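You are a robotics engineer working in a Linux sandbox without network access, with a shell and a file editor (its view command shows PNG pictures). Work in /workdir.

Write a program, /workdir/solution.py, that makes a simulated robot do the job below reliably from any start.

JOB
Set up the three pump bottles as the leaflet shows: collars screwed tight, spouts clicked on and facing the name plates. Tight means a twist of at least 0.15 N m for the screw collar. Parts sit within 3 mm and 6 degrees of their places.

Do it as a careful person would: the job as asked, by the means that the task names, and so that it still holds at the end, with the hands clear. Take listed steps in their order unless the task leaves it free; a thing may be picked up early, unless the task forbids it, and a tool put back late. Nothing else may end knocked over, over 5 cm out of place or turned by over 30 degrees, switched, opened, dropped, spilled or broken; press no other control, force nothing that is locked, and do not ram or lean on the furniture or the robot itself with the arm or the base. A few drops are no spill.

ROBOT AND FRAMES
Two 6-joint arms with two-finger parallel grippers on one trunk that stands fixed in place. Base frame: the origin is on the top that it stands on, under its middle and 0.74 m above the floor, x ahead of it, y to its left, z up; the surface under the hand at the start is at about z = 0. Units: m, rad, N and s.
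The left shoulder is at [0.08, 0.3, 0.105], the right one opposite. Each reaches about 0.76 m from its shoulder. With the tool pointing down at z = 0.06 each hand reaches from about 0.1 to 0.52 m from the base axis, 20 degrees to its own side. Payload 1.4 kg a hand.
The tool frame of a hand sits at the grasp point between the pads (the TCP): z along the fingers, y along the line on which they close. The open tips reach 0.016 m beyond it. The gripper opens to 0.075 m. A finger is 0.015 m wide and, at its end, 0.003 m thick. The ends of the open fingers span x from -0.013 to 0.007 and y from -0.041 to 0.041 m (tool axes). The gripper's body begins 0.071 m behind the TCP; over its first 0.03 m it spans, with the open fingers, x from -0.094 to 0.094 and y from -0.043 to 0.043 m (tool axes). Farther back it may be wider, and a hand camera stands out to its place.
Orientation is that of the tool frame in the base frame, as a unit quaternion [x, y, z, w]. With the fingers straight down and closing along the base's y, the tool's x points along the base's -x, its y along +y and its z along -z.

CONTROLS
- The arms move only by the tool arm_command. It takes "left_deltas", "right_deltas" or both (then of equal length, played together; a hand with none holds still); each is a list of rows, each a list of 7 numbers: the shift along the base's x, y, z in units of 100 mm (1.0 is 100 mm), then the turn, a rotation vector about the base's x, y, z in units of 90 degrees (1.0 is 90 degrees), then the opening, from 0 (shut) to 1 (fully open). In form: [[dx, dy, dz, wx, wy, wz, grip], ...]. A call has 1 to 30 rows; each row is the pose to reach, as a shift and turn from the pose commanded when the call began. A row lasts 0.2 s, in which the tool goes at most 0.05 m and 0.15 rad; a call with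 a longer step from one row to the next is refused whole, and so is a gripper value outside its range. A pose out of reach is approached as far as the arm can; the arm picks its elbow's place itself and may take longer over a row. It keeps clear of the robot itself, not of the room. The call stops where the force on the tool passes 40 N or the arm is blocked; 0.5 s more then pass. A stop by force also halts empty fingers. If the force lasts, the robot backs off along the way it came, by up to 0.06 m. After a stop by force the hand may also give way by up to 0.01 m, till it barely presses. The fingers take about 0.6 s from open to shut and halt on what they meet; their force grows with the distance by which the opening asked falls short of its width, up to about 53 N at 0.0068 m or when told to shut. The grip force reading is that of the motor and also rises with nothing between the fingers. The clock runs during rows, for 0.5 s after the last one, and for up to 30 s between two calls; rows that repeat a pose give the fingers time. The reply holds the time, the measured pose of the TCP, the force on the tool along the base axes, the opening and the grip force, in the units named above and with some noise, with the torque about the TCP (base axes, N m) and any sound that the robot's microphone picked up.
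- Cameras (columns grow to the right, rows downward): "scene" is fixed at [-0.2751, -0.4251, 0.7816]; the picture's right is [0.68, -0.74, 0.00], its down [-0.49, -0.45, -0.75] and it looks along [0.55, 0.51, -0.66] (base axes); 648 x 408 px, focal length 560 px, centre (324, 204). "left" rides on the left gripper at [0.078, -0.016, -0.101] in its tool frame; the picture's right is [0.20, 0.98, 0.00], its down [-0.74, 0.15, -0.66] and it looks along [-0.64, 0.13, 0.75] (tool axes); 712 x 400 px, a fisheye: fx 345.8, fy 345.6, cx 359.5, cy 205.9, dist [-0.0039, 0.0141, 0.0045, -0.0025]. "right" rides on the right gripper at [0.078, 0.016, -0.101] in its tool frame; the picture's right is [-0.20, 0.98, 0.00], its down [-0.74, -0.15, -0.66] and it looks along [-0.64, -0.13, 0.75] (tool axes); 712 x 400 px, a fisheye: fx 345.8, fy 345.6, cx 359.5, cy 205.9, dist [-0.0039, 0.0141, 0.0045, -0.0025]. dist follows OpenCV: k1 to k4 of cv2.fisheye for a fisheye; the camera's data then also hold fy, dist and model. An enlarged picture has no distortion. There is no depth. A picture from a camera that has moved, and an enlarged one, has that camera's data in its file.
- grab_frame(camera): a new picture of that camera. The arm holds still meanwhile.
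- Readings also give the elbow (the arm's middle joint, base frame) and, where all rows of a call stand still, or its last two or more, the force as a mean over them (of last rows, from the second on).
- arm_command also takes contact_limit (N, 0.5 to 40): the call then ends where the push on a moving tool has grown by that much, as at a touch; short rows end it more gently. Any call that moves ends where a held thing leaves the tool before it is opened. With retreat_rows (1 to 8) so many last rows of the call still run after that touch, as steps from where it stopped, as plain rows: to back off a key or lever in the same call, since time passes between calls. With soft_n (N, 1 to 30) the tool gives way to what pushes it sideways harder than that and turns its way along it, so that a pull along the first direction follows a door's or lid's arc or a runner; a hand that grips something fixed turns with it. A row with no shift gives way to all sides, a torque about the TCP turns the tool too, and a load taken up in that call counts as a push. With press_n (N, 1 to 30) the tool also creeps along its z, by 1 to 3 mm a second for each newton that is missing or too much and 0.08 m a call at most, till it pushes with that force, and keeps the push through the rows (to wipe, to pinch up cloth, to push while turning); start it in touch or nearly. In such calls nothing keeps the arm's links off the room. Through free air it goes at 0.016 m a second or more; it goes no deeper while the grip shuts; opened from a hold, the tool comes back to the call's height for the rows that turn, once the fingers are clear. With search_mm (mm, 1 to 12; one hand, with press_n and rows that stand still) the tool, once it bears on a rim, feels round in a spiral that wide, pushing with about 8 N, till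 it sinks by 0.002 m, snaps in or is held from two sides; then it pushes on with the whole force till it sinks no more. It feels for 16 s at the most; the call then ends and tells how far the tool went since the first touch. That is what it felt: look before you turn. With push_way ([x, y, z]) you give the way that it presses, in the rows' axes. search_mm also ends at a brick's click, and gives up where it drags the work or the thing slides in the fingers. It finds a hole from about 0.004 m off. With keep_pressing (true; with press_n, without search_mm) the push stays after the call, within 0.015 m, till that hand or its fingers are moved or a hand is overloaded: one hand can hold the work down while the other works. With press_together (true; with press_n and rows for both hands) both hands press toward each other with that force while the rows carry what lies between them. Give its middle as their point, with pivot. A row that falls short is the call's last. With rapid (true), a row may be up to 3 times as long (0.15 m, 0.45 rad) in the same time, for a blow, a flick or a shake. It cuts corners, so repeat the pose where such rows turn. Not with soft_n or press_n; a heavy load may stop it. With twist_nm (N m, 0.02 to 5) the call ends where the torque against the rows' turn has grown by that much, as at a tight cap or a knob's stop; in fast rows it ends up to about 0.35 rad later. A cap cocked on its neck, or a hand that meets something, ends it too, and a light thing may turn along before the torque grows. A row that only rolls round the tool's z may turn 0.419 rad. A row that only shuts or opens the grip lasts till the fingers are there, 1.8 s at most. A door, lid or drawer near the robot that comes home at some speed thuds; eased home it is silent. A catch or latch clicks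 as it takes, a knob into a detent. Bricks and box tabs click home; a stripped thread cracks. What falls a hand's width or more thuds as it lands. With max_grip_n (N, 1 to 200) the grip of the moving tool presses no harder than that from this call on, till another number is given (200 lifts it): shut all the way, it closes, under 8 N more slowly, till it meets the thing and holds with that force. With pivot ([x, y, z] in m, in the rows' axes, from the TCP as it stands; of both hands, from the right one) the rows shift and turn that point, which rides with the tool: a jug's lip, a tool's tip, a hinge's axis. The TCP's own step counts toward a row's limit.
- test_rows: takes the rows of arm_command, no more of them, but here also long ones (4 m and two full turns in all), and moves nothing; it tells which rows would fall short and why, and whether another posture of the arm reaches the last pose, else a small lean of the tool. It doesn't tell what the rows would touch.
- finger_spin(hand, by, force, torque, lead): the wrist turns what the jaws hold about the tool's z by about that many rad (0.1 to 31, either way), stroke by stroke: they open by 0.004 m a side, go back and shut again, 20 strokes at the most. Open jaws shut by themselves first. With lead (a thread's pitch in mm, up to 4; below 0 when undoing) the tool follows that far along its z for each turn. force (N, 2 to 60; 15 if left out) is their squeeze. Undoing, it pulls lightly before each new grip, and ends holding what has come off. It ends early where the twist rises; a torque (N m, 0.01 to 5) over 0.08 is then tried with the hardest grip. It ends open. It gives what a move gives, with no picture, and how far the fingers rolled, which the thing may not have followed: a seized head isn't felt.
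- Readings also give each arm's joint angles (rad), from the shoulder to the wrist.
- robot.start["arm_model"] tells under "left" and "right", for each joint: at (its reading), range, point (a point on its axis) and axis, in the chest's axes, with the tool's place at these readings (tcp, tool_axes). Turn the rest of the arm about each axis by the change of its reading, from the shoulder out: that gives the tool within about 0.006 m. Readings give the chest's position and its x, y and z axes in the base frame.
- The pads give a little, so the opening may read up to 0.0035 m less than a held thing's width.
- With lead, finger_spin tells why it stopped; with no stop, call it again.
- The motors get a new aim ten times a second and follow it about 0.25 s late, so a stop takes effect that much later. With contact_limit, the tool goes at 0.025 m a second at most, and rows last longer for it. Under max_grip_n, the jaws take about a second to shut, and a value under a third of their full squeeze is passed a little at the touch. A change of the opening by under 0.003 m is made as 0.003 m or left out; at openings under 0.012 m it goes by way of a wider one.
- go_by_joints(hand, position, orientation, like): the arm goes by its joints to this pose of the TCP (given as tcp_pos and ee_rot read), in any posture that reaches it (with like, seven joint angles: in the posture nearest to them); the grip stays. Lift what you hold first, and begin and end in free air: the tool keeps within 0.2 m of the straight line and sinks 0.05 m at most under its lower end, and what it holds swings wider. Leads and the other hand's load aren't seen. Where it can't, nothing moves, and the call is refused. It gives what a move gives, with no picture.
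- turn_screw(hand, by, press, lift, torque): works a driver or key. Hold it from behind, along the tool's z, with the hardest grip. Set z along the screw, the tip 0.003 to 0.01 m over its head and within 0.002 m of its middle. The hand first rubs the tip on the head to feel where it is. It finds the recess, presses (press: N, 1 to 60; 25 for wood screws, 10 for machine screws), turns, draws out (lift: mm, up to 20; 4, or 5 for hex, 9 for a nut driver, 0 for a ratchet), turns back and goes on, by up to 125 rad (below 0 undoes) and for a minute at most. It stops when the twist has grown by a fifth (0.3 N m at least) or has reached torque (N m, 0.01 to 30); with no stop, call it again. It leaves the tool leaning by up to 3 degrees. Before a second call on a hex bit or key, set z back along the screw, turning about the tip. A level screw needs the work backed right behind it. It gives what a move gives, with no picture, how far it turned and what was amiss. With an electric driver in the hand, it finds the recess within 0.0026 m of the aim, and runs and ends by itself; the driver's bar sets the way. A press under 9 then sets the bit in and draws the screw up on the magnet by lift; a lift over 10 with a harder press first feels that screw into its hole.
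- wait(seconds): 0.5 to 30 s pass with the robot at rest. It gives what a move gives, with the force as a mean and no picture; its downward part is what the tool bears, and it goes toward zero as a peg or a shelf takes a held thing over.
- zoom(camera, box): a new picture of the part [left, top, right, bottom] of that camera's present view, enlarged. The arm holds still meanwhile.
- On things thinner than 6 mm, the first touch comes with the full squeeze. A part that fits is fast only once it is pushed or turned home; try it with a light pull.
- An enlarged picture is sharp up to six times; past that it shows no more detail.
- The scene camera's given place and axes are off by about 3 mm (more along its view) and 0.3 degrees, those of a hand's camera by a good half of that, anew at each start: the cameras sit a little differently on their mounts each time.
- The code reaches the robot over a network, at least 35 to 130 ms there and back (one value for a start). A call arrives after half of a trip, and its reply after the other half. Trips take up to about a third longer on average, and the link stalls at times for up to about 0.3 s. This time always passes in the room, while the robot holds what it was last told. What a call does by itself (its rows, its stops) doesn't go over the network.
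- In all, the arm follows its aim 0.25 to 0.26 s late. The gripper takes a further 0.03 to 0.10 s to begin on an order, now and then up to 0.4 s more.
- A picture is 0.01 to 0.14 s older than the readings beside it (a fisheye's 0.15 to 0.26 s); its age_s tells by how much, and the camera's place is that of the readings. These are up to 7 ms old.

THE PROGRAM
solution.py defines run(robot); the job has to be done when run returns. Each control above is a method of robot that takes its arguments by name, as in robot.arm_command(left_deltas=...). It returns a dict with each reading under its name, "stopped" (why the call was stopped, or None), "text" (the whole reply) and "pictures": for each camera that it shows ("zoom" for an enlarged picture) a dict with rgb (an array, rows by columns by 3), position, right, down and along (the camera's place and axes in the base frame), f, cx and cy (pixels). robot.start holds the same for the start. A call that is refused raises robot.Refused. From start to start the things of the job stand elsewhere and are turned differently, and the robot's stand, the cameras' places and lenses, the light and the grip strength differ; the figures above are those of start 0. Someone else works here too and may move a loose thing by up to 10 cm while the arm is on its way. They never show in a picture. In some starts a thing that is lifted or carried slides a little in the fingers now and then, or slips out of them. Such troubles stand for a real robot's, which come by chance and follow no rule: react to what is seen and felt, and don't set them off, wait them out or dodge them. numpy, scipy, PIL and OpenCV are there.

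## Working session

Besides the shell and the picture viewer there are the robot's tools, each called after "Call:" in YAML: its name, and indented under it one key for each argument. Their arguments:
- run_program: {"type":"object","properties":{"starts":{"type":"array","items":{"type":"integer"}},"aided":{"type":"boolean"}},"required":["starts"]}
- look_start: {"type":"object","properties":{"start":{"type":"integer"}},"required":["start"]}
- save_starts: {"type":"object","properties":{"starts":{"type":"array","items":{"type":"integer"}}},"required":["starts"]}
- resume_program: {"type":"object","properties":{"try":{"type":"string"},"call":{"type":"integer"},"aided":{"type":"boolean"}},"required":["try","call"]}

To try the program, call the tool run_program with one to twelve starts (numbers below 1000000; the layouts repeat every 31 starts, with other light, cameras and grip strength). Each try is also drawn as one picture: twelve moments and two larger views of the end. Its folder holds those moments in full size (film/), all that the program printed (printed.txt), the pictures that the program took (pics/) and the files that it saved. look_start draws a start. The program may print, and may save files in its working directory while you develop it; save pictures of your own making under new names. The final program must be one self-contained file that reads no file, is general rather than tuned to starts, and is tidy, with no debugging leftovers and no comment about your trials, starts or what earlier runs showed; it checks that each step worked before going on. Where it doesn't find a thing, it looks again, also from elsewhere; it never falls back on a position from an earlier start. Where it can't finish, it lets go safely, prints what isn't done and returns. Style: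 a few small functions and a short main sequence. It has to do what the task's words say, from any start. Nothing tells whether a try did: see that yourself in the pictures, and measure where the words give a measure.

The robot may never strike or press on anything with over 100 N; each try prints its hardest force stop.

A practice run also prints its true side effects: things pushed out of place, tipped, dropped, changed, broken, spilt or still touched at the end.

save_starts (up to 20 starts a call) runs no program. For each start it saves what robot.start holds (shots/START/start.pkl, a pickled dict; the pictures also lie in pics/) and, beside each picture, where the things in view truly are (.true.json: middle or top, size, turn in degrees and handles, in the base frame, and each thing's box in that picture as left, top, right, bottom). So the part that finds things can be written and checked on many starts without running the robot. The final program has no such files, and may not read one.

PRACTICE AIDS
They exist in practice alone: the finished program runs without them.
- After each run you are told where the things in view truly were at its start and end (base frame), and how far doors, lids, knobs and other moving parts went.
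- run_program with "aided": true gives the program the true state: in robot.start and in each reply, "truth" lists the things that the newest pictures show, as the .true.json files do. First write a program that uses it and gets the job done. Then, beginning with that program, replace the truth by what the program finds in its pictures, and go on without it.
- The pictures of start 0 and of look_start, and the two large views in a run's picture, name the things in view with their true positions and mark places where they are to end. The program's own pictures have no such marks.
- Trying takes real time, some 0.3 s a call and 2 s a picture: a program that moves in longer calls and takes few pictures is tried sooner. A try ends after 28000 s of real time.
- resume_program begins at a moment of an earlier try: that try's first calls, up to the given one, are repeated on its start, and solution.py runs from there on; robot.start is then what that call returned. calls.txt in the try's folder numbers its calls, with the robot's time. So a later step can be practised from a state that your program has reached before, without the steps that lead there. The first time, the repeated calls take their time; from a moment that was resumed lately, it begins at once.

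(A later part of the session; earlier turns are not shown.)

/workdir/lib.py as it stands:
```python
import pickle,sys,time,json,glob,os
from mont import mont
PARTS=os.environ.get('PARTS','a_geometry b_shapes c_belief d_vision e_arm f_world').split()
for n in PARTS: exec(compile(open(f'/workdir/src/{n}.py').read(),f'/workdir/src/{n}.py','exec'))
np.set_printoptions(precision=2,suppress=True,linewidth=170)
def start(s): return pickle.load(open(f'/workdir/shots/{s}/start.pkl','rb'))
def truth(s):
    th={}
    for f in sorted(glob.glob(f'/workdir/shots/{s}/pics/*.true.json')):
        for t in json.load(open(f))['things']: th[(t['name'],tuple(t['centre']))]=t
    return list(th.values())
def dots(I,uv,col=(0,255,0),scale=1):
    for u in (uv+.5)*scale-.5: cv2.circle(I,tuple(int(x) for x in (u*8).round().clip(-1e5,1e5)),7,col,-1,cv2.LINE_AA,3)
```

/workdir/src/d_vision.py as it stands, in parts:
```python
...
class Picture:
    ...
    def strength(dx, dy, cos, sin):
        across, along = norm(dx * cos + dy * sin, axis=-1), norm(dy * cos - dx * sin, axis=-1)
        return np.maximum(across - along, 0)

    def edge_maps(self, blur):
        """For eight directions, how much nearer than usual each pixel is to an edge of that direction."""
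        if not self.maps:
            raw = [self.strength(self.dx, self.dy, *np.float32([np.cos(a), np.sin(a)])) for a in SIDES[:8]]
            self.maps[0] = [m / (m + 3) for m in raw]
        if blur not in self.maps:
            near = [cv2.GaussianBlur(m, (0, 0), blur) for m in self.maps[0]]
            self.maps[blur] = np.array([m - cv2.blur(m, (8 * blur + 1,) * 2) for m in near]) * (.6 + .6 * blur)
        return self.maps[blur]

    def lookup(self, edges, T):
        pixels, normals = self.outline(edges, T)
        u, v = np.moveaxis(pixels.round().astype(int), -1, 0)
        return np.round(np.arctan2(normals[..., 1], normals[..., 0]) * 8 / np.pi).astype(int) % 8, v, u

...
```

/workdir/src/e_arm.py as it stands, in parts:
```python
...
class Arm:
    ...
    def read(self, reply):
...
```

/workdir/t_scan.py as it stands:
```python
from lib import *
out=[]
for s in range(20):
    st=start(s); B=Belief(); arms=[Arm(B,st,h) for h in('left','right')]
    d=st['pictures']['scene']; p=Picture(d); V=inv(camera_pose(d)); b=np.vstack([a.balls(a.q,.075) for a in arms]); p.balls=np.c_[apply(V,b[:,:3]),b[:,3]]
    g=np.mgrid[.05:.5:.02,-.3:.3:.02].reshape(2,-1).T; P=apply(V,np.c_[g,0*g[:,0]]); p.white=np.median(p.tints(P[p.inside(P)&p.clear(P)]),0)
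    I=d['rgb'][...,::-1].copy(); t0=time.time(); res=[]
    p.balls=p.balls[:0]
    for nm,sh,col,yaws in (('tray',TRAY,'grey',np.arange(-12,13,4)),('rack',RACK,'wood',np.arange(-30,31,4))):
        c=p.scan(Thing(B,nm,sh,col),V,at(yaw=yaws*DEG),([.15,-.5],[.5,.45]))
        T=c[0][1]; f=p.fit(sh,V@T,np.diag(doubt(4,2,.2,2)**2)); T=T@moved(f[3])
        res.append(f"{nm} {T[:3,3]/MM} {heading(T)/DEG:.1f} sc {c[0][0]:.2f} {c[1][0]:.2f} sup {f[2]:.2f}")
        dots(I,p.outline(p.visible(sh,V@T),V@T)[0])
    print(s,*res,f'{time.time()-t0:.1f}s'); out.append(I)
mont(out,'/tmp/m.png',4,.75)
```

View /tmp/m.png

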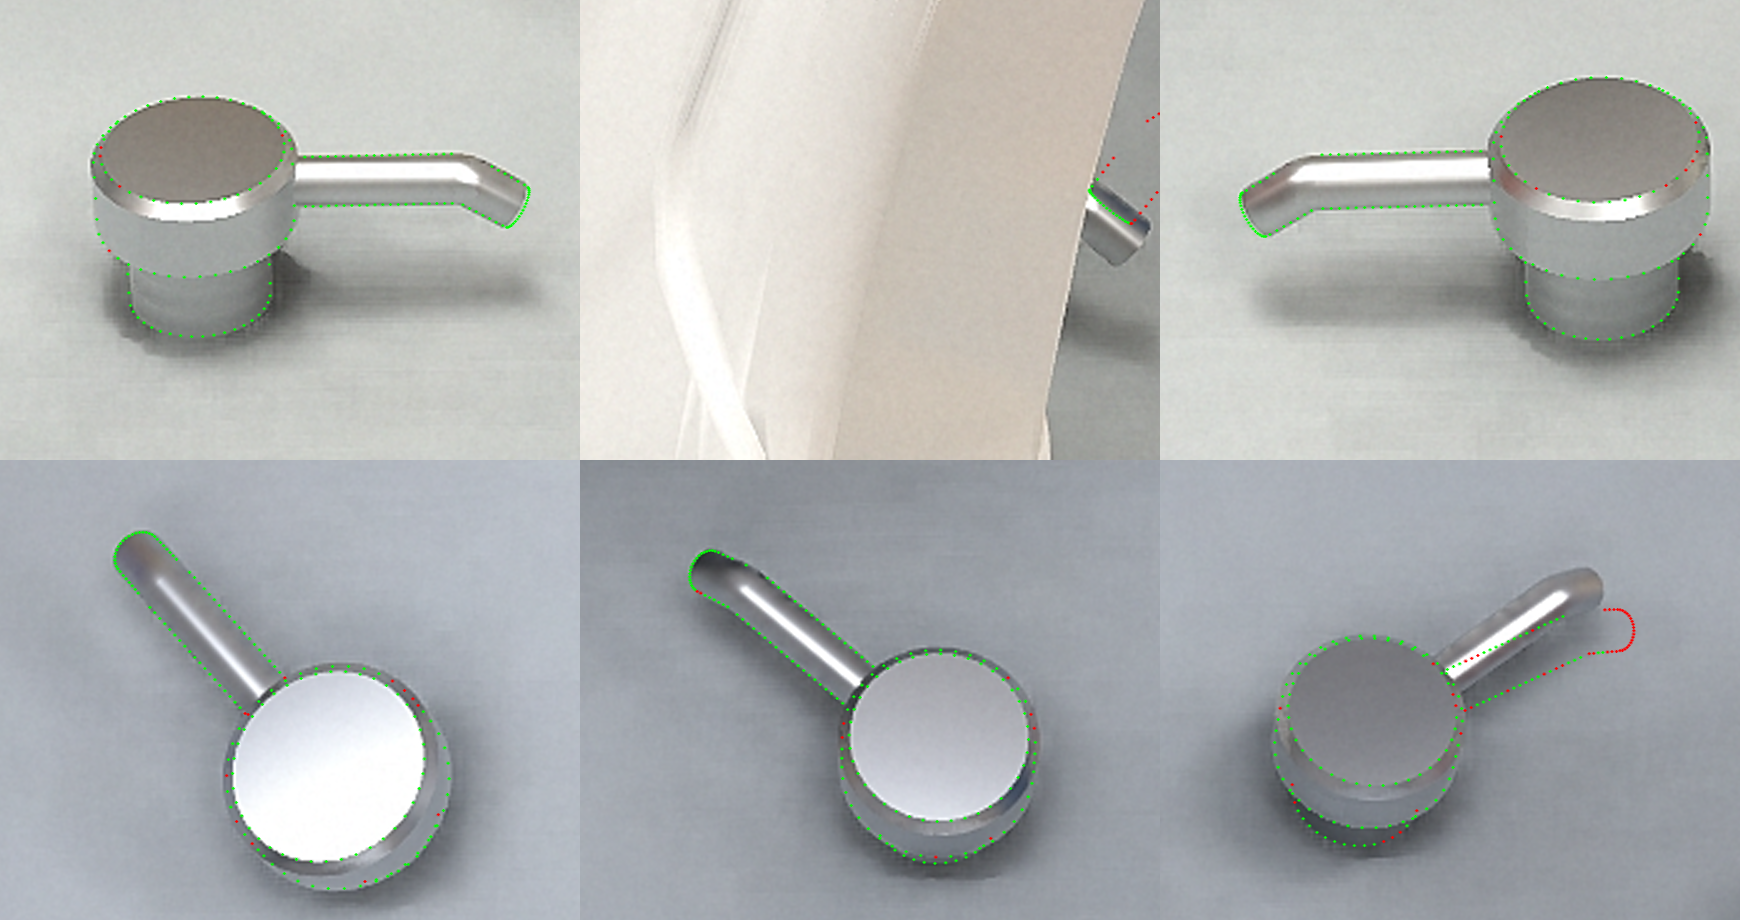

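```bash
cd /workdir; python3 - <<'E'
s=open('src/d_vision.py').read()
i=s.index('        if not self.maps:'); j=s.index('    def lookup')
s=s[:i]+'''        if not self.maps:
            self.maps[0] = []
            for cos, sin in np.float32(FACES[:8, :2]):
                m = self.strength(self.dx, self.dy, cos, sin)
                ahead, behind = (cv2.warpAffine(m, np.array([[1, 0, k * cos], [0, 1, k * sin]]), m.shape[::-1]) for k in (1, -1))
                self.maps[0].append((m > ahead) * (m >= behind) * m ** 2 / (m ** 2 + 4))
        if blur not in self.maps:
            near = [cv2.GaussianBlur(m, (0, 0), blur) for m in self.maps[0]]
            self.maps[blur] = np.minimum(np.array([m - cv2.blur(m, (10 * blur + 1,) * 2) for m in near]) * 2.5 * blur, .6)
        return self.maps[blur]

'''+s[j:]
open('src/d_vision.py','w').write(s)
E
python3 t_zoom.py; python3 t_scan.py
```

```text
1 screw collar [(np.float64(0.89), 0.39), (np.float64(0.35), 0.2)]
1.2299239170158671
1 pump spout [(np.float64(0.31), 0.21), (np.float64(0.95), 0.48)]
2.171061975101736
1 screw collar [(np.float64(0.94), 0.53), (np.float64(0.27), 0.18)]
175.09783778413805
1 pump spout [(np.float64(0.18), 0.11), (np.float64(0.18), 0.15)]
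-66.98357121036224
1 screw collar [(np.float64(0.31), 0.14), (np.float64(0.43), 0.22)]
-134.94383485613105
1 pump spout [(np.float64(0.26), 0.17), (np.float64(0.94), 0.46)]
0.11395701338142317
7 screw collar [(np.float64(0.82), 0.45), (np.float64(0.21), 0.16)]
-12.900412422846955
7 pump spout [(np.float64(0.33), 0.17), (np.float64(0.87), 0.31)]
0.20942552819079197
7 screw collar [(np.float64(0.84), 0.44), (np.float64(0.17), 0.16)]
174.6588511151296
7 pump spout [(np.float64(0.37), 0.2), (np.float64(0.93), 0.4)]
-0.7313560267971013
7 screw collar [(np.float64(0.86), 0.46), (np.float64(0.31), 0.21)]
165.04465319362362
7 pump spout [(np.float64(0.33), 0.17), (np.float64(0.85), 0.42)]
0.4050923736048162
0 tray [335.59  50.21  -1.35] 0.3 sc 0.38 0.24 sup 0.93 rack [307.83 266.12  -2.54] -14.3 sc 0.26 0.21 sup 0.94 1.1s
1 tray [344.68 -38.29  -0.01] 0.4 sc 0.33 0.23 sup 0.78 rack [376.44 167.33   0.81] 4.2 sc 0.30 0.17 sup 0.86 1.2s
2 tray [338.97 -37.2    0.3 ] -1.0 sc 0.21 0.21 sup 0.56 rack [407.84 176.48  -0.59] 0.6 sc 0.35 0.19 sup 0.94 1.1s
3 tray [ 335.99 -139.15   -1.82] 0.0 sc 0.39 0.25 sup 0.96 rack [384.11  61.79   0.02] 4.9 sc 0.26 0.16 sup 0.71 0.9s
4 tray [343.04 -42.95   0.06] -0.1 sc 0.47 0.26 sup 1.00 rack [368.64 191.9   -0.06] -8.2 sc 0.40 0.24 sup 0.95 1.0s
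5 tray [ 340.78 -137.97    0.54] -0.1 sc 0.42 0.28 sup 1.00 rack [406.19 111.15  -0.28] -4.9 sc 0.41 0.16 sup 0.92 0.9s
6 tray [336.47  57.55  -0.83] 0.0 sc 0.35 0.22 sup 0.78 rack [328.38 290.71  -0.6 ] -6.0 sc 0.26 0.20 sup 0.89 1.0s
7 tray [339.52 -37.73   0.46] 0.0 sc 0.45 0.22 sup 1.00 rack [359.66 171.34  -0.15] 2.9 sc 0.33 0.17 sup 0.92 1.0s
8 tray [346.12  66.23  -0.03] -0.1 sc 0.38 0.20 sup 0.90 rack [427.74 275.36  -1.15] 5.4 sc 0.28 0.16 sup 0.85 1.0s
9 tray [295.52   2.4   -0.32] -0.2 sc 0.26 0.15 sup 0.65 rack [330.51 230.41   0.13] -12.3 sc 0.30 0.20 sup 0.90 0.9s
10 tray [344.72 -91.21  -0.78] -0.1 sc 0.45 0.24 sup 0.98 rack [391.64 124.2   -0.27] -18.2 sc 0.20 0.16 sup 0.58 0.8s
11 tray [ 340.36 -141.56   -1.15] -0.0 sc 0.35 0.21 sup 0.98 rack [411.11  78.03  -0.45] 14.1 sc 0.26 0.14 sup 0.86 0.8s
12 tray [289.6   18.27   0.32] 0.1 sc 0.48 0.26 sup 0.98 rack [303.84 240.18   0.06] 0.3 sc 0.39 0.21 sup 0.93 0.9s
13 tray [ 341.63 -348.42   -0.02] 1.3 sc 0.21 0.20 sup 0.54 rack [ 380.84 -138.42    0.39] 4.7 sc 0.38 0.27 sup 0.92 0.8s
14 tray [332.39  55.31   0.63] 0.2 sc 0.25 0.16 sup 0.75 rack [341.4  293.44   0.61] -2.6 sc 0.35 0.19 sup 0.86 0.7s
15 tray [338.98  61.76  -0.73] -0.2 sc 0.44 0.25 sup 0.97 rack [353.56 279.83  -0.17] 3.3 sc 0.31 0.22 sup 0.83 1.0s
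16 tray [342.56  60.19   0.2 ] 0.1 sc 0.41 0.24 sup 0.96 rack [397.88 299.14  -0.08] 0.8 sc 0.31 0.28 sup 0.82 1.1s
17 tray [346.71  63.25   0.17] -0.2 sc 0.43 0.22 sup 0.98 rack [412.32 289.21   0.17] -9.9 sc 0.28 0.19 sup 0.82 1.0s
18 tray [343.22 -36.5   -0.06] 0.0 sc 0.35 0.21 sup 0.86 rack [423.72 197.32   0.7 ] -0.9 sc 0.40 0.19 sup 0.93 1.0s
19 tray [339.46 -39.99   0.04] 0.1 sc 0.35 0.21 sup 0.84 rack [410.23 205.73  -0.47] 3.5 sc 0.40 0.26 sup 0.91 0.9s
```

```bash
cd /workdir; head -12 runs/005_start7/calls.txt | cut -c1-200; tail -3 runs/005_start7/calls.txt | cut -c1-200; ls runs/005_start7; cat runs/005_start7/printed.txt | cut -c1-600 | tail -50
```

```text
1 1.1 s go_by_joints
2 2.3 s go_by_joints
3 5.6 s arm_command
4 10.2 s arm_command
5 11.0 s arm_command
6 12.1 s wait
7 12.2 s zoom
8 13.4 s arm_command
9 14.5 s wait
10 14.6 s zoom
11 19.4 s arm_command
12 20.2 s arm_command
45 54.5 s arm_command
46 55.5 s arm_command
47 55.6 s test_rows
calls.txt
film
film.png
log.pkl
pics
printed.txt
solution.py
0.2 0.0149 0.0
0 0.0 45.0
time: 48.3
left_tcp_pos: [0.1982, 0.0975, 0.0183]
left_ee_rot: [0.486, 0.872, -0.029, 0.046]
left_ft_force: [-0.3, -1.4, 1.6]
left_ft_torque: [0.04, -0.05, -0.04]
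left_grip_width: 0.0
left_gripper_force: 44.1
left_joint angles: [0.972, 0.056, 0.0, 2.192, 0.785, 1.56, -0.044]
left_elbow: [0.079, 0.2709, 0.3689]
right_tcp_pos: [0.2028, -0.5547, 0.219]
right_ee_rot: [0.466, 0.849, -0.122, 0.217]
right_ft_force: [-0.5, 0.5, -0.5]
right_ft_torque: [-0.02, 0.02, 0.0]
right_grip_width: 0.075
right_gripper_force: 0.1
right_joint angles: [-1.066, -0.164, 0.0, 1.63, 1.171, 1.545, -0.054]
right_elbow: [0.049, -0.2801, 0.366]
left joints allow a turn about the tool's z of: [2.094, -2.269]
chest position: [-0.0, -0.0001, 0.1049]
chest axes: [[1.0, 0.0, 0.0], [0.0, 1.0, 0.0], [0.0, 0.0, 1.0]]
stopped in row 8 (left hand): the force on the tool changed by as much as was asked; the commanded pose now lies on the row's line, as far along as the tool got
[0.1982, 0.0977, 0.0182] [-1.1, 0.6, 1.0]
[0.1982, 0.0977, 0.0182] [-0.6, 0.5, 0.9]
time: 53.3
left_tcp_pos: [0.1985, 0.0974, 0.0173]
left_ee_rot: [0.485, 0.873, -0.028, 0.046]
left_ft_force: [-1.0, -1.4, 13.5]
left_mean force: [-0.51, -0.88, 10.25]
left_ft_torque: [0.3, 0.14, -0.08]
left_grip_width: 0.0
left_gripper_force: 44.8
left_joint angles: [0.972, 0.058, 0.0, 2.196, 0.782, 1.562, -0.04]
left_elbow: [0.08, 0.271, 0.369]
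right_tcp_pos: [0.2028, -0.5547, 0.219]
right_ee_rot: [0.466, 0.849, -0.122, 0.217]
right_ft_force: [-0.5, 0.3, 0.2]
right_mean force: [0.18, 0.16, -0.18]
right_ft_torque: [0.02, -0.01, -0.03]
right_grip_width: 0.075
right_gripper_force: 0.0
right_joint angles: [-1.066, -0.164, 0.0, 1.63, 1.171, 1.545, -0.054]
right_elbow: [0.049, -0.2801, 0.366]
left joints allow a turn about the tool's z of: [2.094, -2.269]
chest position: [-0.0, -0.0001, 0.1049]
chest axes: [[1.0, 0.0, 0.0001], [0.0, 1.0, 0.0001], [-0.0001, -0.0001, 1.0]]
[0.1985, 0.0974, 0.0173] [-1.1, -1.2, 13.1]
[0.2002, 0.0959, 0.0436] [0.5, -0.6, -2.6]
{'stopped': None, 'text': 'left hand would fall short: row 1 (row 1: joint 4 at its end (1 is at the shoulder); short by 0.24 m and 0.0 rad; no clear posture reaches the last pose from here)', 'left hand would fall short': 'row 1 (row 1: joint 4 at its end (1 is at the shoulder); short by 0.24 m and 0.0 rad; no clear posture reaches the last pose from here)', 'truth': [{'name': 'blue square bottle', 'centre': [0.175, -0.174, 0.052], 'size': [0.05, 0.05, 0.104], 'yaw': 12.0, 'tilt': 0, 'foot_top_z': [0.0, 0.104]}, {'name': 'white pump', 'centre': [0.42, 0.214, 0.072], 'size': [0.022, 0.022, 0.1
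```

```bash
cd /workdir && ls -la . src && cat src/a_geometry.py src/b_shapes.py
```

```text
.:
total 240
drwxr-xr-x  8 agent agent  4096 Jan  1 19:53 .
drwxr-xr-x 22 root  root   4096 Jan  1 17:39 ..
-rw-r--r--  1 agent agent 95479 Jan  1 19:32 arm1.pkl
-rw-r--r--  1 agent agent 37046 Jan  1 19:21 ba.pkl
-rw-r--r--  1 agent agent  1382 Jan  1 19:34 base1.py
-rw-r--r--  1 agent agent  2838 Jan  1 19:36 fing.py
-rw-r--r--  1 agent agent  2000 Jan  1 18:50 kin.py
-rw-r--r--  1 agent agent   752 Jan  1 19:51 lib.py
-rw-r--r--  1 agent agent   815 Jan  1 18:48 mont.py
drwxr-xr-x  2 agent agent  4096 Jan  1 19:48 old
drwxr-xr-x  2 agent agent  4096 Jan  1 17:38 pics
drwxr-xr-x  8 agent agent  4096 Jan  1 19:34 runs
drwxr-xr-x 22 agent agent  4096 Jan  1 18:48 shots
-rw-r--r--  1 agent agent  6020 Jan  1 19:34 solution.py
drwxr-xr-x  2 agent agent  4096 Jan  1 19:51 src
drwxr-xr-x  3 agent agent  4096 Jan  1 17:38 start0
-rw-r--r--  1 agent agent  2705 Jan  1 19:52 t_cal.py
-rw-r--r--  1 agent agent  1043 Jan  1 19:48 t_col.py
-rw-r--r--  1 agent agent  1147 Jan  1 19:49 t_env.py
-rw-r--r--  1 agent agent   862 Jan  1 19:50 t_env2.py
-rw-r--r--  1 agent agent  1853 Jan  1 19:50 t_env3.py
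-rw-r--r--  1 agent agent   891 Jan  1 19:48 t_ik.py
-rw-r--r--  1 agent agent  1009 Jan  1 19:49 t_scan.py
-rw-r--r--  1 agent agent  1529 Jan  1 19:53 t_zoom.py
-rw-r--r--  1 agent agent  8966 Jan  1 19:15 vis0.py

src:
total 52
drwxr-xr-x 2 agent agent 4096 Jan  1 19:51 .
drwxr-xr-x 8 agent agent 4096 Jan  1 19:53 ..
-rw-r--r-- 1 agent agent 1889 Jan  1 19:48 a_geometry.py
-rw-r--r-- 1 agent agent 6684 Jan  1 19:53 b_shapes.py
-rw-r--r-- 1 agent agent 3090 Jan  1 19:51 c_belief.py
-rw-r--r-- 1 agent agent 9211 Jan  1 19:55 d_vision.py
-rw-r--r-- 1 agent agent 7176 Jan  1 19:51 e_arm.py
-rw-r--r-- 1 agent agent 5072 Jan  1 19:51 f_world.py
"""Set up three pump bottles in their tray, in the leaflet's order.

The arms are soft and their readings are off by degrees, so the program keeps one Kalman filter over
the cameras, the arms' errors and every part.  It is fed by fitting the parts' edges to pictures.
"""
import itertools

import cv2
import numpy as np
from scipy.spatial.transform import Rotation

MM, DEG = 1e-3, np.pi / 180
inv, norm = np.linalg.inv, np.linalg.norm


# ---------------------------------------------------------------- poses (4 x 4, or stacks of them)

def pose(shift=(0, 0, 0), turn=(0, 0, 0)):
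    shift, turn = np.broadcast_arrays(np.array(shift, float), np.array(turn, float))
    T = np.zeros(shift.shape[:-1] + (4, 4))
    T[..., :3, :3] = Rotation.from_rotvec(turn.reshape(-1, 3).copy()).as_matrix().reshape(T[..., :3, :3].shape)
    T[..., :3, 3], T[..., 3, 3] = shift, 1
    return T


def at(x=0, y=0, z=0, yaw=0):
    x, y, z, yaw = np.broadcast_arrays(x, y, z, yaw)
    return pose(np.stack([x, y, z], -1), yaw[..., None] * [0, 0, 1])


def moved(d):
    return pose(d[..., :3], d[..., 3:])


def twist(T):
    turn = Rotation.from_matrix(T[..., :3, :3].reshape(-1, 3, 3)).as_rotvec()
    return np.concatenate([T[..., :3, 3], turn.reshape(T.shape[:-2] + (3,))], -1)


def apply(T, points):
    return points @ T[..., :3, :3].swapaxes(-1, -2) + T[..., None, :3, 3]


def unit(v):
    return v / np.maximum(norm(v, axis=-1, keepdims=True), 1e-12)


def heading(T):
    return np.arctan2(T[..., 1, 0], T[..., 0, 0])


def pointing(yaw, tilt):
    """Tool orientation: fingers down, tilted up toward the direction yaw."""
    return at(yaw=yaw) @ pose(turn=(np.pi - np.asarray(tilt))[..., None] * [0, 1, 0])


def doubt(xy=0, z=0, tilt=0, yaw=0):
    """Standard deviations of a pose, from mm and degrees."""
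    return np.array([xy * MM, xy * MM, z * MM, tilt * DEG, tilt * DEG, yaw * DEG])


# ---------------------------------------------------------------- shapes (sizes in mm)

def ring(a, b, r, z, steps):
    """Outline of an a x b rectangle with corner radius r."""
    corners = np.repeat([[1, 1], [-1, 1], [-1, -1], [1, -1]], steps + 1, 0) * [a / 2 - r, b / 2 - r]
    angle = (np.arange(4)[:, None] + np.linspace(0, 1, steps + 1)).ravel() * np.pi / 2
    return np.c_[corners + r * np.c_[np.cos(angle), np.sin(angle)], np.full(len(angle), z)]


def loft(rings, kinds, place=np.eye(4), step=3):
    """Edge points of the surface through the rings: position, direction, both face normals, sharpness.

    An inner ring is of kind s (sharp), o (seen only as an outline) or - (never seen)."""
    V = apply(place, np.array(rings, float) * MM)
    W = np.roll(V, -1, 1)
    N = unit(np.cross(W[1:] - V[:-1], V[1:] - W[:-1]))
    lines = [(V[i + 1, j], W[i + 1, j], N[i, j], N[i + 1, j], kind == 's')
             for i, kind in enumerate(kinds) if kind != '-' for j in range(V.shape[1])]
    lines += [(V[i, j], V[i + 1, j], N[i, j - 1], N[i, j], N[i, j - 1] @ N[i, j] < .5)
              for i, j in np.ndindex(N.shape[:2]) if abs(N[i, j - 1] @ N[i, j]) < .99999]
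    return np.array([[*(a + (b - a) * (k + .5) / n), *unit(b - a), *n1, *n2, sharp]
                     for a, b, n1, n2, sharp in lines
                     for n in [max(1, round(norm(b - a) / MM / step))] for k in range(n)])


def lathe(profile, kinds, place=np.eye(4), step=3):
    angle = np.arange(40) * np.pi / 20
    return loft([np.c_[np.cos(angle), np.sin(angle), np.ones(40)] * [max(r, .01), max(r, .01), z]
                 for r, z in profile], kinds, place, step)


def block(a, b, height, place=np.eye(4), step=3):
    sizes = (.01, .01, 0), (a, b, 0), (a, b, height), (.01, .01, height)
    return loft([ring(a, b, 0, z, 0) for a, b, z in sizes], 'ss', place, step)


def rim(a, b, r, place):
    edges = loft([ring(a + 2, b + 2, r + 1, 0, 2), ring(a, b, r, 0, 2), ring(a, b, r, -1, 2)], 's', place, 4)
    return edges[edges[:, 12] > 0]


def prism(a, b, r, bottom, top, x=0, y=0):
    """A solid with rounded upright edges: its centre's pose and [half sizes, radius]."""
    return at(x * MM, y * MM, (bottom + top) / 2 * MM), np.array([a / 2, b / 2, (top - bottom) / 2, r]) * MM


def drum(r, bottom, top):
    return prism(2 * r, 2 * r, r, bottom, top)


def finger_edges(side):
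    rings = [[[6.5, y, z], [x, inner + (y - inner) * taper, z], [x, inner, z], [6.5, inner, z]]
             for z, x, y, inner, taper in FINGER]
    edges = loft(rings + [np.mean(rings[-1], 0) + np.array(rings[-1]) * [.01, .01, 0]], '--o', step=1.5)
    return edges[edges[:, 2] > -.05] * [1, side, 1, 1, side, 1, 1, side, 1, 1, side, 1, 0]


def hidden(eye, points, solids, grow):
    """Which points lie in or behind one of the solids."""
    covered = np.zeros(len(points), bool)
    for place, size in solids:
        near, far = apply(inv(place), eye[None])[0], apply(inv(place), points)
        reach = np.abs(FACES) @ (size[:3] - [size[3], size[3], 0]) + size[3] * (FACES[:, 2] == 0) + grow
        slope = (far - near) @ FACES.T + 1e-12
        cut = (reach - FACES @ near) / slope
        covered |= np.where(slope < 0, cut, 0).max(1) < np.where(slope > 0, cut, 1).min(1)
    return covered


class Shape:
    def __init__(self, edges, solids, middle=(0, 0, 0)):
        self.edges, self.solids, self.middle = np.vstack(edges), solids, np.array(middle) * MM
        self.large = np.ptp(self.edges[:, :3], axis=0).max() > .1

    def facing(self, eye):
        """The edges that show from there: sharp ones and outlines."""
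        view = eye - self.edges[:, :3]
        first, second = (view * self.edges[:, 6:9]).sum(1) > 0, (view * self.edges[:, 9:12]).sum(1) > 0
        edges = self.edges[np.where(self.edges[:, 12] > 0, first | second, first ^ second)]
        return edges[~hidden(eye, edges[:, :3], self.solids, -.6 * MM)]


SIDES = np.arange(16) * np.pi / 8
FACES = np.vstack([np.c_[np.cos(SIDES), np.sin(SIDES), np.zeros(16)], [[0, 0, 1], [0, 0, -1]]])
FINGER = (-58, -69, 26.6, 3.5, .6), (-35, -49, 17, 2.4, .6), (-12, -30, 7.6, 1.3, .6), (14.6, -5.4, 2.8, 0, 1)
TRAY_TOP = 33.7
POCKETS = {'blue': 75, 'cream': 0, 'red': -75}
TRAY = Shape([block(100, 230, TRAY_TOP, step=4)]
             + [rim(a, b, r, at(x * MM, y * MM, TRAY_TOP * MM)) for y in POCKETS.values()
                for a, b, r, x in ((52.2, 52.2, 4, 14), (5.4, 45.6, 1.5, -37))],
             [prism(100, 230, 0, 0, TRAY_TOP)], (0, 0, 30))
RACK = Shape([block(180, 88, 18, at(y=-.0185), 6), block(180, 40, 98, at(y=.0425), 6)],
             [prism(180, 85, 0, 0, 18, y=-20), prism(180, 40, 0, 0, 98, y=42.5)], (0, 0, 18))
BOTTLE = Shape([loft([ring(49 - 2 * d, 49 - 2 * d, 5.6 - d, z, 4) for d, z in
                      ((3, 0), (1, 0), (0, 1.5), (0, 86.5), (1, 88), (3, 88))], 'oooo', step=4),
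                lathe([(11.4, 91), (11.4, 103), (10.4, 104), (8, 104), (8, 103.5)], 'oos')],
               [prism(49, 49, 5.6, 0, 88), drum(11.4, 88, 104)], (0, 0, 60))
PUMP = Shape([lathe([(0, 88), (11.2, 88), (11.2, 90), (6.9, 90), (6.9, 103), (5.9, 104), (4, 104), (4, 123.2),
                     (3.2, 124), (0, 124)], 'os-oo-oo')],
             [drum(2.5, 0, 60), drum(6.9, 60, 104), drum(11.2, 88, 90), drum(4, 104, 124)], (0, 0, 95))
COLLAR = Shape([lathe([(0, 0), (15.7, 0), (15.7, 15.9), (14.9, 16.7), (7.3, 16.7), (7.3, 16.2)], 'ooss')],
               [drum(15.7, 0, 16.7)], (0, 0, 10))
NOZZLE = pose((0, 0, .0171), (0, 90 * DEG, 0))
SPOUT = Shape([lathe([(0, 0), (9, 0), (9, 11.8), (12.5, 11.8), (12.5, 21.5), (11.6, 22.4), (0, 22.4)], 'o-oos'),
               lathe([(3.1, 13.5), (3.1, 33)], '', NOZZLE, 1),
               lathe([(3, 1), (2.9, 8), (0, 8)], 'o', pose((.034, 0, .0171), (0, 125 * DEG, 0)), 1)],
              [drum(9, 0, 11.8), drum(12.5, 11.8, 22.4), (NOZZLE @ at(z=.025), np.array([3.1, 3.1, 13, 3.1]) * MM)],
              (0, 0, 16))
PLATE = Shape([block(4, 43.8, 31.8)], [prism(4, 43.8, 0, 0, 31.8)], (0, 0, 20))
LEAN = pose((0, 0, .006), (0, 30 * DEG, 0))
LEAFLET = Shape([block(.1, w, h, LEAN @ at(0, y * MM, z * MM), 12) for w, h, y, z in
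                 ((420, 297, 0, 0), (200, 257, 100, 8), (200, 257, 0, 8), (400, 129, 0, 8), (90, 40, -150, 42))],
                [(LEAN @ at(.021, 0, .145), np.array([.02, .21, .152, 0]))], (8, 0, 20))
POLE = [drum(51, 0, 40), drum(36, 40, 95), (pose((-.078, 0, .31), (0, -18 * DEG, 0)), np.array([.02, .02, .26, .02]))]
# Left of the tray stand the things and the leaflet of another job.
NEIGHBOURS = [prism(340, 800, 0, 0, 70, 30, 733), (at(.2, .68) @ LEAFLET.solids[0][0], LEAFLET.solids[0][1])]
TABLE = np.array([[-.37, -.41], [.27, .45]])
```

```bash
cd /workdir && cat src/c_belief.py src/d_vision.py
```

```text
# ---------------------------------------------------------------- the Kalman filter

class Belief:
    """Mean x and covariance P of all errors.  A pose is a function of x, or of a stack X of such."""

    def __init__(self):
        self.x, self.P = np.zeros(0), np.zeros((0, 0))

    def add(self, sigma):
        block = slice(len(self.x), len(self.x) + len(sigma))
        self.x, self.P = np.pad(self.x, (0, len(sigma))), np.pad(self.P, (0, len(sigma)))
        self.fade(block, 0, sigma)
        return block

    def fade(self, block, keep, sigma):
        self.x[block] *= keep
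        self.P[block] *= keep
        self.P[:, block] *= keep
        self.P[block, block] += np.diag(np.square(sigma))

    def linear(self, function):
        """The pose at the mean, and how its twist changes with x."""
        T = function(self.x + 1e-6 * np.eye(len(self.x) + 1, len(self.x), -1))
        return T[0], twist(inv(T[0]) @ T[1:]).T / 1e-6

    def fuse(self, J, H, b):
        """Take in a measurement of J dx, given as information matrix H and vector b."""
        gain = self.P @ J.T @ inv(np.eye(len(H)) + H @ J @ self.P @ J.T)
        self.x = self.x + gain @ b
        P = self.P - gain @ H @ J @ self.P
        self.P = (P + P.T) / 2

    def pin(self, function, sigma):
        """Take in that the pose is the identity, to within sigma."""
        T, J = self.linear(function)
        H = np.diag(1 / np.square(sigma))
        self.fuse(J, H, H @ twist(inv(T)))


class Frame:
    """An uncertain pose that rides on a parent (None: the table)."""

    def __init__(self, belief, parent, rest, sigma):
        self.belief, self.block = belief, belief.add(sigma)
        self.parent, self.rest = parent, rest

    def pose(self, X=None):
        T = self.rest @ moved((self.belief.x if X is None else X)[..., self.block])
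        return T if self.parent is None else self.parent.pose(X) @ T

    def seen_from(self, other):
        return self.pose if other is None else lambda X=None: inv(other.pose(X)) @ self.pose(X)

    def put(self, parent, rest, sigma):
        self.parent, self.rest = parent, rest
        self.belief.fade(self.block, 0, sigma)

    def loosen(self, sigma):
        self.belief.fade(self.block, 1, sigma)

    def attach(self, parent, sigma):
        """Change the parent and keep the pose."""
        rest, J = self.belief.linear(self.seen_from(parent))
        change = np.eye(J.shape[1])
        change[self.block] = J
        self.belief.P = change @ self.belief.P @ change.T
        self.belief.x[self.block] = 0
        self.parent, self.rest = parent, rest
        self.loosen(sigma)


class Thing(Frame):
    def __init__(self, belief, name, shape, colour='grey', parent=None):
        super().__init__(belief, parent, None, doubt(.1))
        self.name, self.shape, self.colour = name, shape, colour

    def known(self):
        return self.rest is not None and (not isinstance(self.parent, Thing) or self.parent.known())

    def solids(self):
        T = self.pose()
        return [(T @ place, size) for place, size in self.shape.solids]


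# ---------------------------------------------------------------- fitting shapes to pictures

TINTS = {'grey': (0, 0), 'blue': (-.25, .27), 'cream': (.08, -.16), 'red': (.65, -.15), 'wood': (.3, -.45),
         'teal': (-.55, 0), 'pink': (.45, .15), 'purple': (.2, .45)}


def camera_pose(data):
    axes = Rotation.from_matrix(np.c_[data['right'], data['down'], data['along']])
    return pose(data['position'], axes.as_rotvec())


def thinned(rows, limit):
    return rows[np.linspace(0, len(rows) - 1, min(limit, len(rows))).astype(int)]


class Picture:
    """All poses and points here are in the camera's frame."""

    def __init__(self, data):
        self.data, self.f, self.size = data, data['f'], np.array(data['rgb'].shape[1::-1])
        image = cv2.GaussianBlur(16 * np.sqrt(data['rgb'].astype(np.float32) + 4), (0, 0), 1)
        self.dx, self.dy = (cv2.Sobel(image, -1, i, 1 - i, scale=1 / 8) for i in (1, 0))
        self.smooth, self.white = cv2.blur(data['rgb'], (3, 3)), 0
        self.maps, self.solids, self.balls = {}, [], np.zeros((0, 4))

    def project(self, points):
        data, scale = self.data, 1 / np.maximum(points[..., 2], 1e-3)
        if 'dist' in data:
            radius = np.hypot(points[..., 0], points[..., 1]) + 1e-12
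            angle = np.arctan2(radius, points[..., 2])
            scale = angle * np.polyval([*data['dist'][::-1], 1], angle ** 2) / radius
        return points[..., :2] * scale[..., None] * [self.f, data.get('fy', self.f)] + [data['cx'] - .5, data['cy'] - .5]

    def inside(self, points, margin=5):
        pixels = self.project(points)
        return (points[:, 2] > .3 * norm(points, axis=1)) & (pixels > margin).all(1) & (pixels < self.size - margin).all(1)

    def clear(self, points):
        along = (points @ self.balls[:, :3].T / (points ** 2).sum(1)[:, None]).clip(0, 1)
        miss = norm(along[..., None] * points[:, None] - self.balls[:, :3], axis=2) - self.balls[:, 3]
        return (miss > MM).all(1) & ~hidden(np.zeros(3), points, self.solids, MM)

    def visible(self, shape, T, limit=300):
        edges = shape.facing(inv(T)[:3, 3])
        edges = edges[self.inside(apply(T, edges[:, :3]))]
        return thinned(edges[self.clear(apply(T, edges[:, :3]))], limit)

    def tints(self, points):
        """Log ratios of red and blue to green."""
        u, v = self.project(points).round().clip(0, self.size - 1).astype(int).T
        levels = np.log(self.smooth[v, u] + 4.)
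        return levels[:, [0, 2]] - levels[:, 1:2] - self.white

    def colours(self, points):
        return np.array(list(TINTS))[norm(self.tints(points)[:, None] - list(TINTS.values()), axis=2).argmin(1)]

    def outline(self, edges, T):
        """Pixels of the edge points and the edges' normals there."""
        pixels = self.project(apply(T, edges[:, :3]))
        along = unit(self.project(apply(T, edges[:, :3] + 1e-4 * edges[:, 3:6])) - pixels)
        return pixels, along[..., ::-1] * [-1, 1]

    def slopes(self, edges, T):
        """How far each edge point moves along its normal with each part of a twist of T."""
        pixels, normals = self.outline(edges, T)
        shifted = self.project(apply(T @ moved(1e-5 * np.eye(6)), edges[:, :3]))
        return ((shifted - pixels) * normals).sum(2).T / 1e-5

    @staticmethod
    def strength(dx, dy, cos, sin):
        across, along = norm(dx * cos + dy * sin, axis=-1), norm(dy * cos - dx * sin, axis=-1)
        return np.maximum(across - along, 0)

    def edge_maps(self, blur):
        """For eight directions, how much nearer than usual each pixel is to an edge of that direction."""
        if not self.maps:
            self.maps[0] = []
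            for cos, sin in np.float32(FACES[:8, :2]):
                m = self.strength(self.dx, self.dy, cos, sin)
                ahead, behind = (cv2.warpAffine(m, np.array([[1, 0, k * cos], [0, 1, k * sin]]), m.shape[::-1]) for k in (1, -1))
                self.maps[0].append((m > ahead) * (m >= behind) * m ** 2 / (m ** 2 + 4))
        if blur not in self.maps:
            near = [cv2.GaussianBlur(m, (0, 0), blur) for m in self.maps[0]]
            self.maps[blur] = np.minimum(np.array([m - cv2.blur(m, (10 * blur + 1,) * 2) for m in near]) * 2.5 * blur, .6)
        return self.maps[blur]

    def lookup(self, edges, T):
        pixels, normals = self.outline(edges, T)
        u, v = np.moveaxis(pixels.round().astype(int), -1, 0)
        return np.round(np.arctan2(normals[..., 1], normals[..., 0]) * 8 / np.pi).astype(int) % 8, v, u

    def agreement(self, maps, way, v, u):
        v_in, u_in = v.clip(0, self.size[1] - 1), u.clip(0, self.size[0] - 1)
        return (maps[way, v_in, u_in] * (v == v_in) * (u == u_in)).mean(-1)

    def match(self, edges, T, sigma):
        """Offset along each normal to the best edge nearby, and its weight."""
        pixels, normals = self.outline(edges, T)
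        steps = np.arange(-3 * sigma - 1, 3 * sigma + 1.1, .5)
        lines = [np.float32(pixels[:, None] + steps[:, None] * normals[:, None] + side * normals[:, None, ::-1] * [1, -1])
                 for side in (-1.5, 0, 1.5)]
        dx, dy = (sum(cv2.remap(g, line, None, cv2.INTER_LINEAR) for line in lines) / 3 for g in (self.dx, self.dy))
        profile = self.strength(dx, dy, normals[:, :1, None], normals[:, 1:, None])
        left, mid, right = profile[:, :-2], profile[:, 1:-1], profile[:, 2:]
        weight = (mid > left) * (mid >= right) * (mid > 1) * mid / (mid + 3) * np.exp(-.5 * (steps[1:-1] / sigma) ** 2)
        offset = steps[1:-1] + .25 * (left - right) / np.minimum(left - 2 * mid + right, -1e-6) * (weight > 0)
        best = np.arange(len(edges)), weight.argmax(1)
        return offset[best], weight[best]

    def search(self, edges, T, S):
        """The most likely twist of T under the prior covariance S, by narrowing a cloud of guesses."""
        rng, G = np.random.default_rng(0), self.slopes(edges, T)
        root = np.linalg.cholesky(S + 1e-12 * np.eye(6))
        cloud = best = rng.standard_normal((3000, 6)) * 1.3
        for _ in range(6):
            spread = np.sqrt(np.mean((G @ root @ np.cov(cloud.T) * (G @ root)).sum(1)))
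            if spread < 1.5:
                break
            maps = self.edge_maps(2 ** int(np.clip(np.log2(spread / 3), 0, 3)))
            merit = 60 * self.agreement(maps, *self.lookup(edges, T @ moved(cloud @ root.T))) - .5 * (cloud ** 2).sum(1)
            best = cloud[np.argsort(-merit)[:25]]
            cloud = np.repeat(best, 40, 0) + rng.multivariate_normal(np.zeros(6), .4 * np.cov(best.T), 1000)
        return root @ best[:5].mean(0) * (len(best) == 25)

    def fit(self, shape, T, S):
        """Information (H, b) on the twist of T and the share of edges that agree; None if out of sight."""
        edges = self.visible(shape, T, 80)
        if len(edges) < 12:
            return None
        d, fine = self.search(edges, T, S), max(1, .3 * MM * self.f / norm(T[:3, 3]))
        for sigma in np.array([2, 1.5, 1, 1]) * fine:
            place = T @ moved(d)
            edges = self.visible(shape, place)
            if len(edges) < 12:
                return None
            (offset, weight), G = self.match(edges, place, sigma), self.slopes(edges, place)
            trust = weight * min(.5, 25 / len(edges)) / (.6 * fine) ** 2
            H, b = G.T * trust @ G, G.T * trust @ (offset + G @ d)
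            d = S @ np.linalg.solve(np.eye(6) + H @ S, b)
        return H, b, np.mean(weight > .25), d, len(edges)

    def scan(self, thing, view, rests, region):
        """Poses on the table inside the region (low and high corner) where the thing shows, best first."""
        step, found = 3 * MM, []
        n = int(np.clip(.04 * inv(view)[2, 3] / step, 4, 16))
        lattice = np.c_[np.mgrid[-n:n, -n:n].reshape(2, -1).T * step, np.zeros(4 * n * n)]
        for x, y in itertools.product(*[np.arange(low + n * step, high + n * step, 2 * n * step) for low, high in zip(*region)]):
            middle = apply(at(x, y) @ rests[0], thing.shape.middle[None]) * [0, 0, 1] + [x, y, 0]
            spots = apply(view, middle + lattice)
            keep = self.inside(spots) & (norm(spots, axis=1) < 2 * inv(view)[2, 3] + .05)
            keep[keep] = np.isin(self.colours(spots[keep]), thing.colour or list(TINTS))
            keep[keep] = self.clear(spots[keep])
            if not keep.any():
                continue
            du, dv = (self.project(spots[keep]) - self.project(apply(view, middle))).round().astype(int).T[..., None]
            maps = self.edge_maps(2 ** int(np.clip(np.log2(step * self.f / norm(spots[0])), thing.shape.large, 2)))
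            for rest in rests:
                T = view @ at(x, y) @ rest
                way, v, u = self.lookup(thinned(thing.shape.facing(inv(T)[:3, 3]), 90), T)
                scores = self.agreement(maps, way, v + dv, u + du)
                found.append((scores.max(), pose(lattice[keep][scores.argmax()]) @ at(x, y) @ rest))
        best = []
        for score, T in sorted(found, key=lambda f: -f[0]):
            if len(best) < 8 and all(norm(T[:3, 3] - other[:3, 3]) > .02 for _, other in best):
                best.append((score, T))
        return best
```

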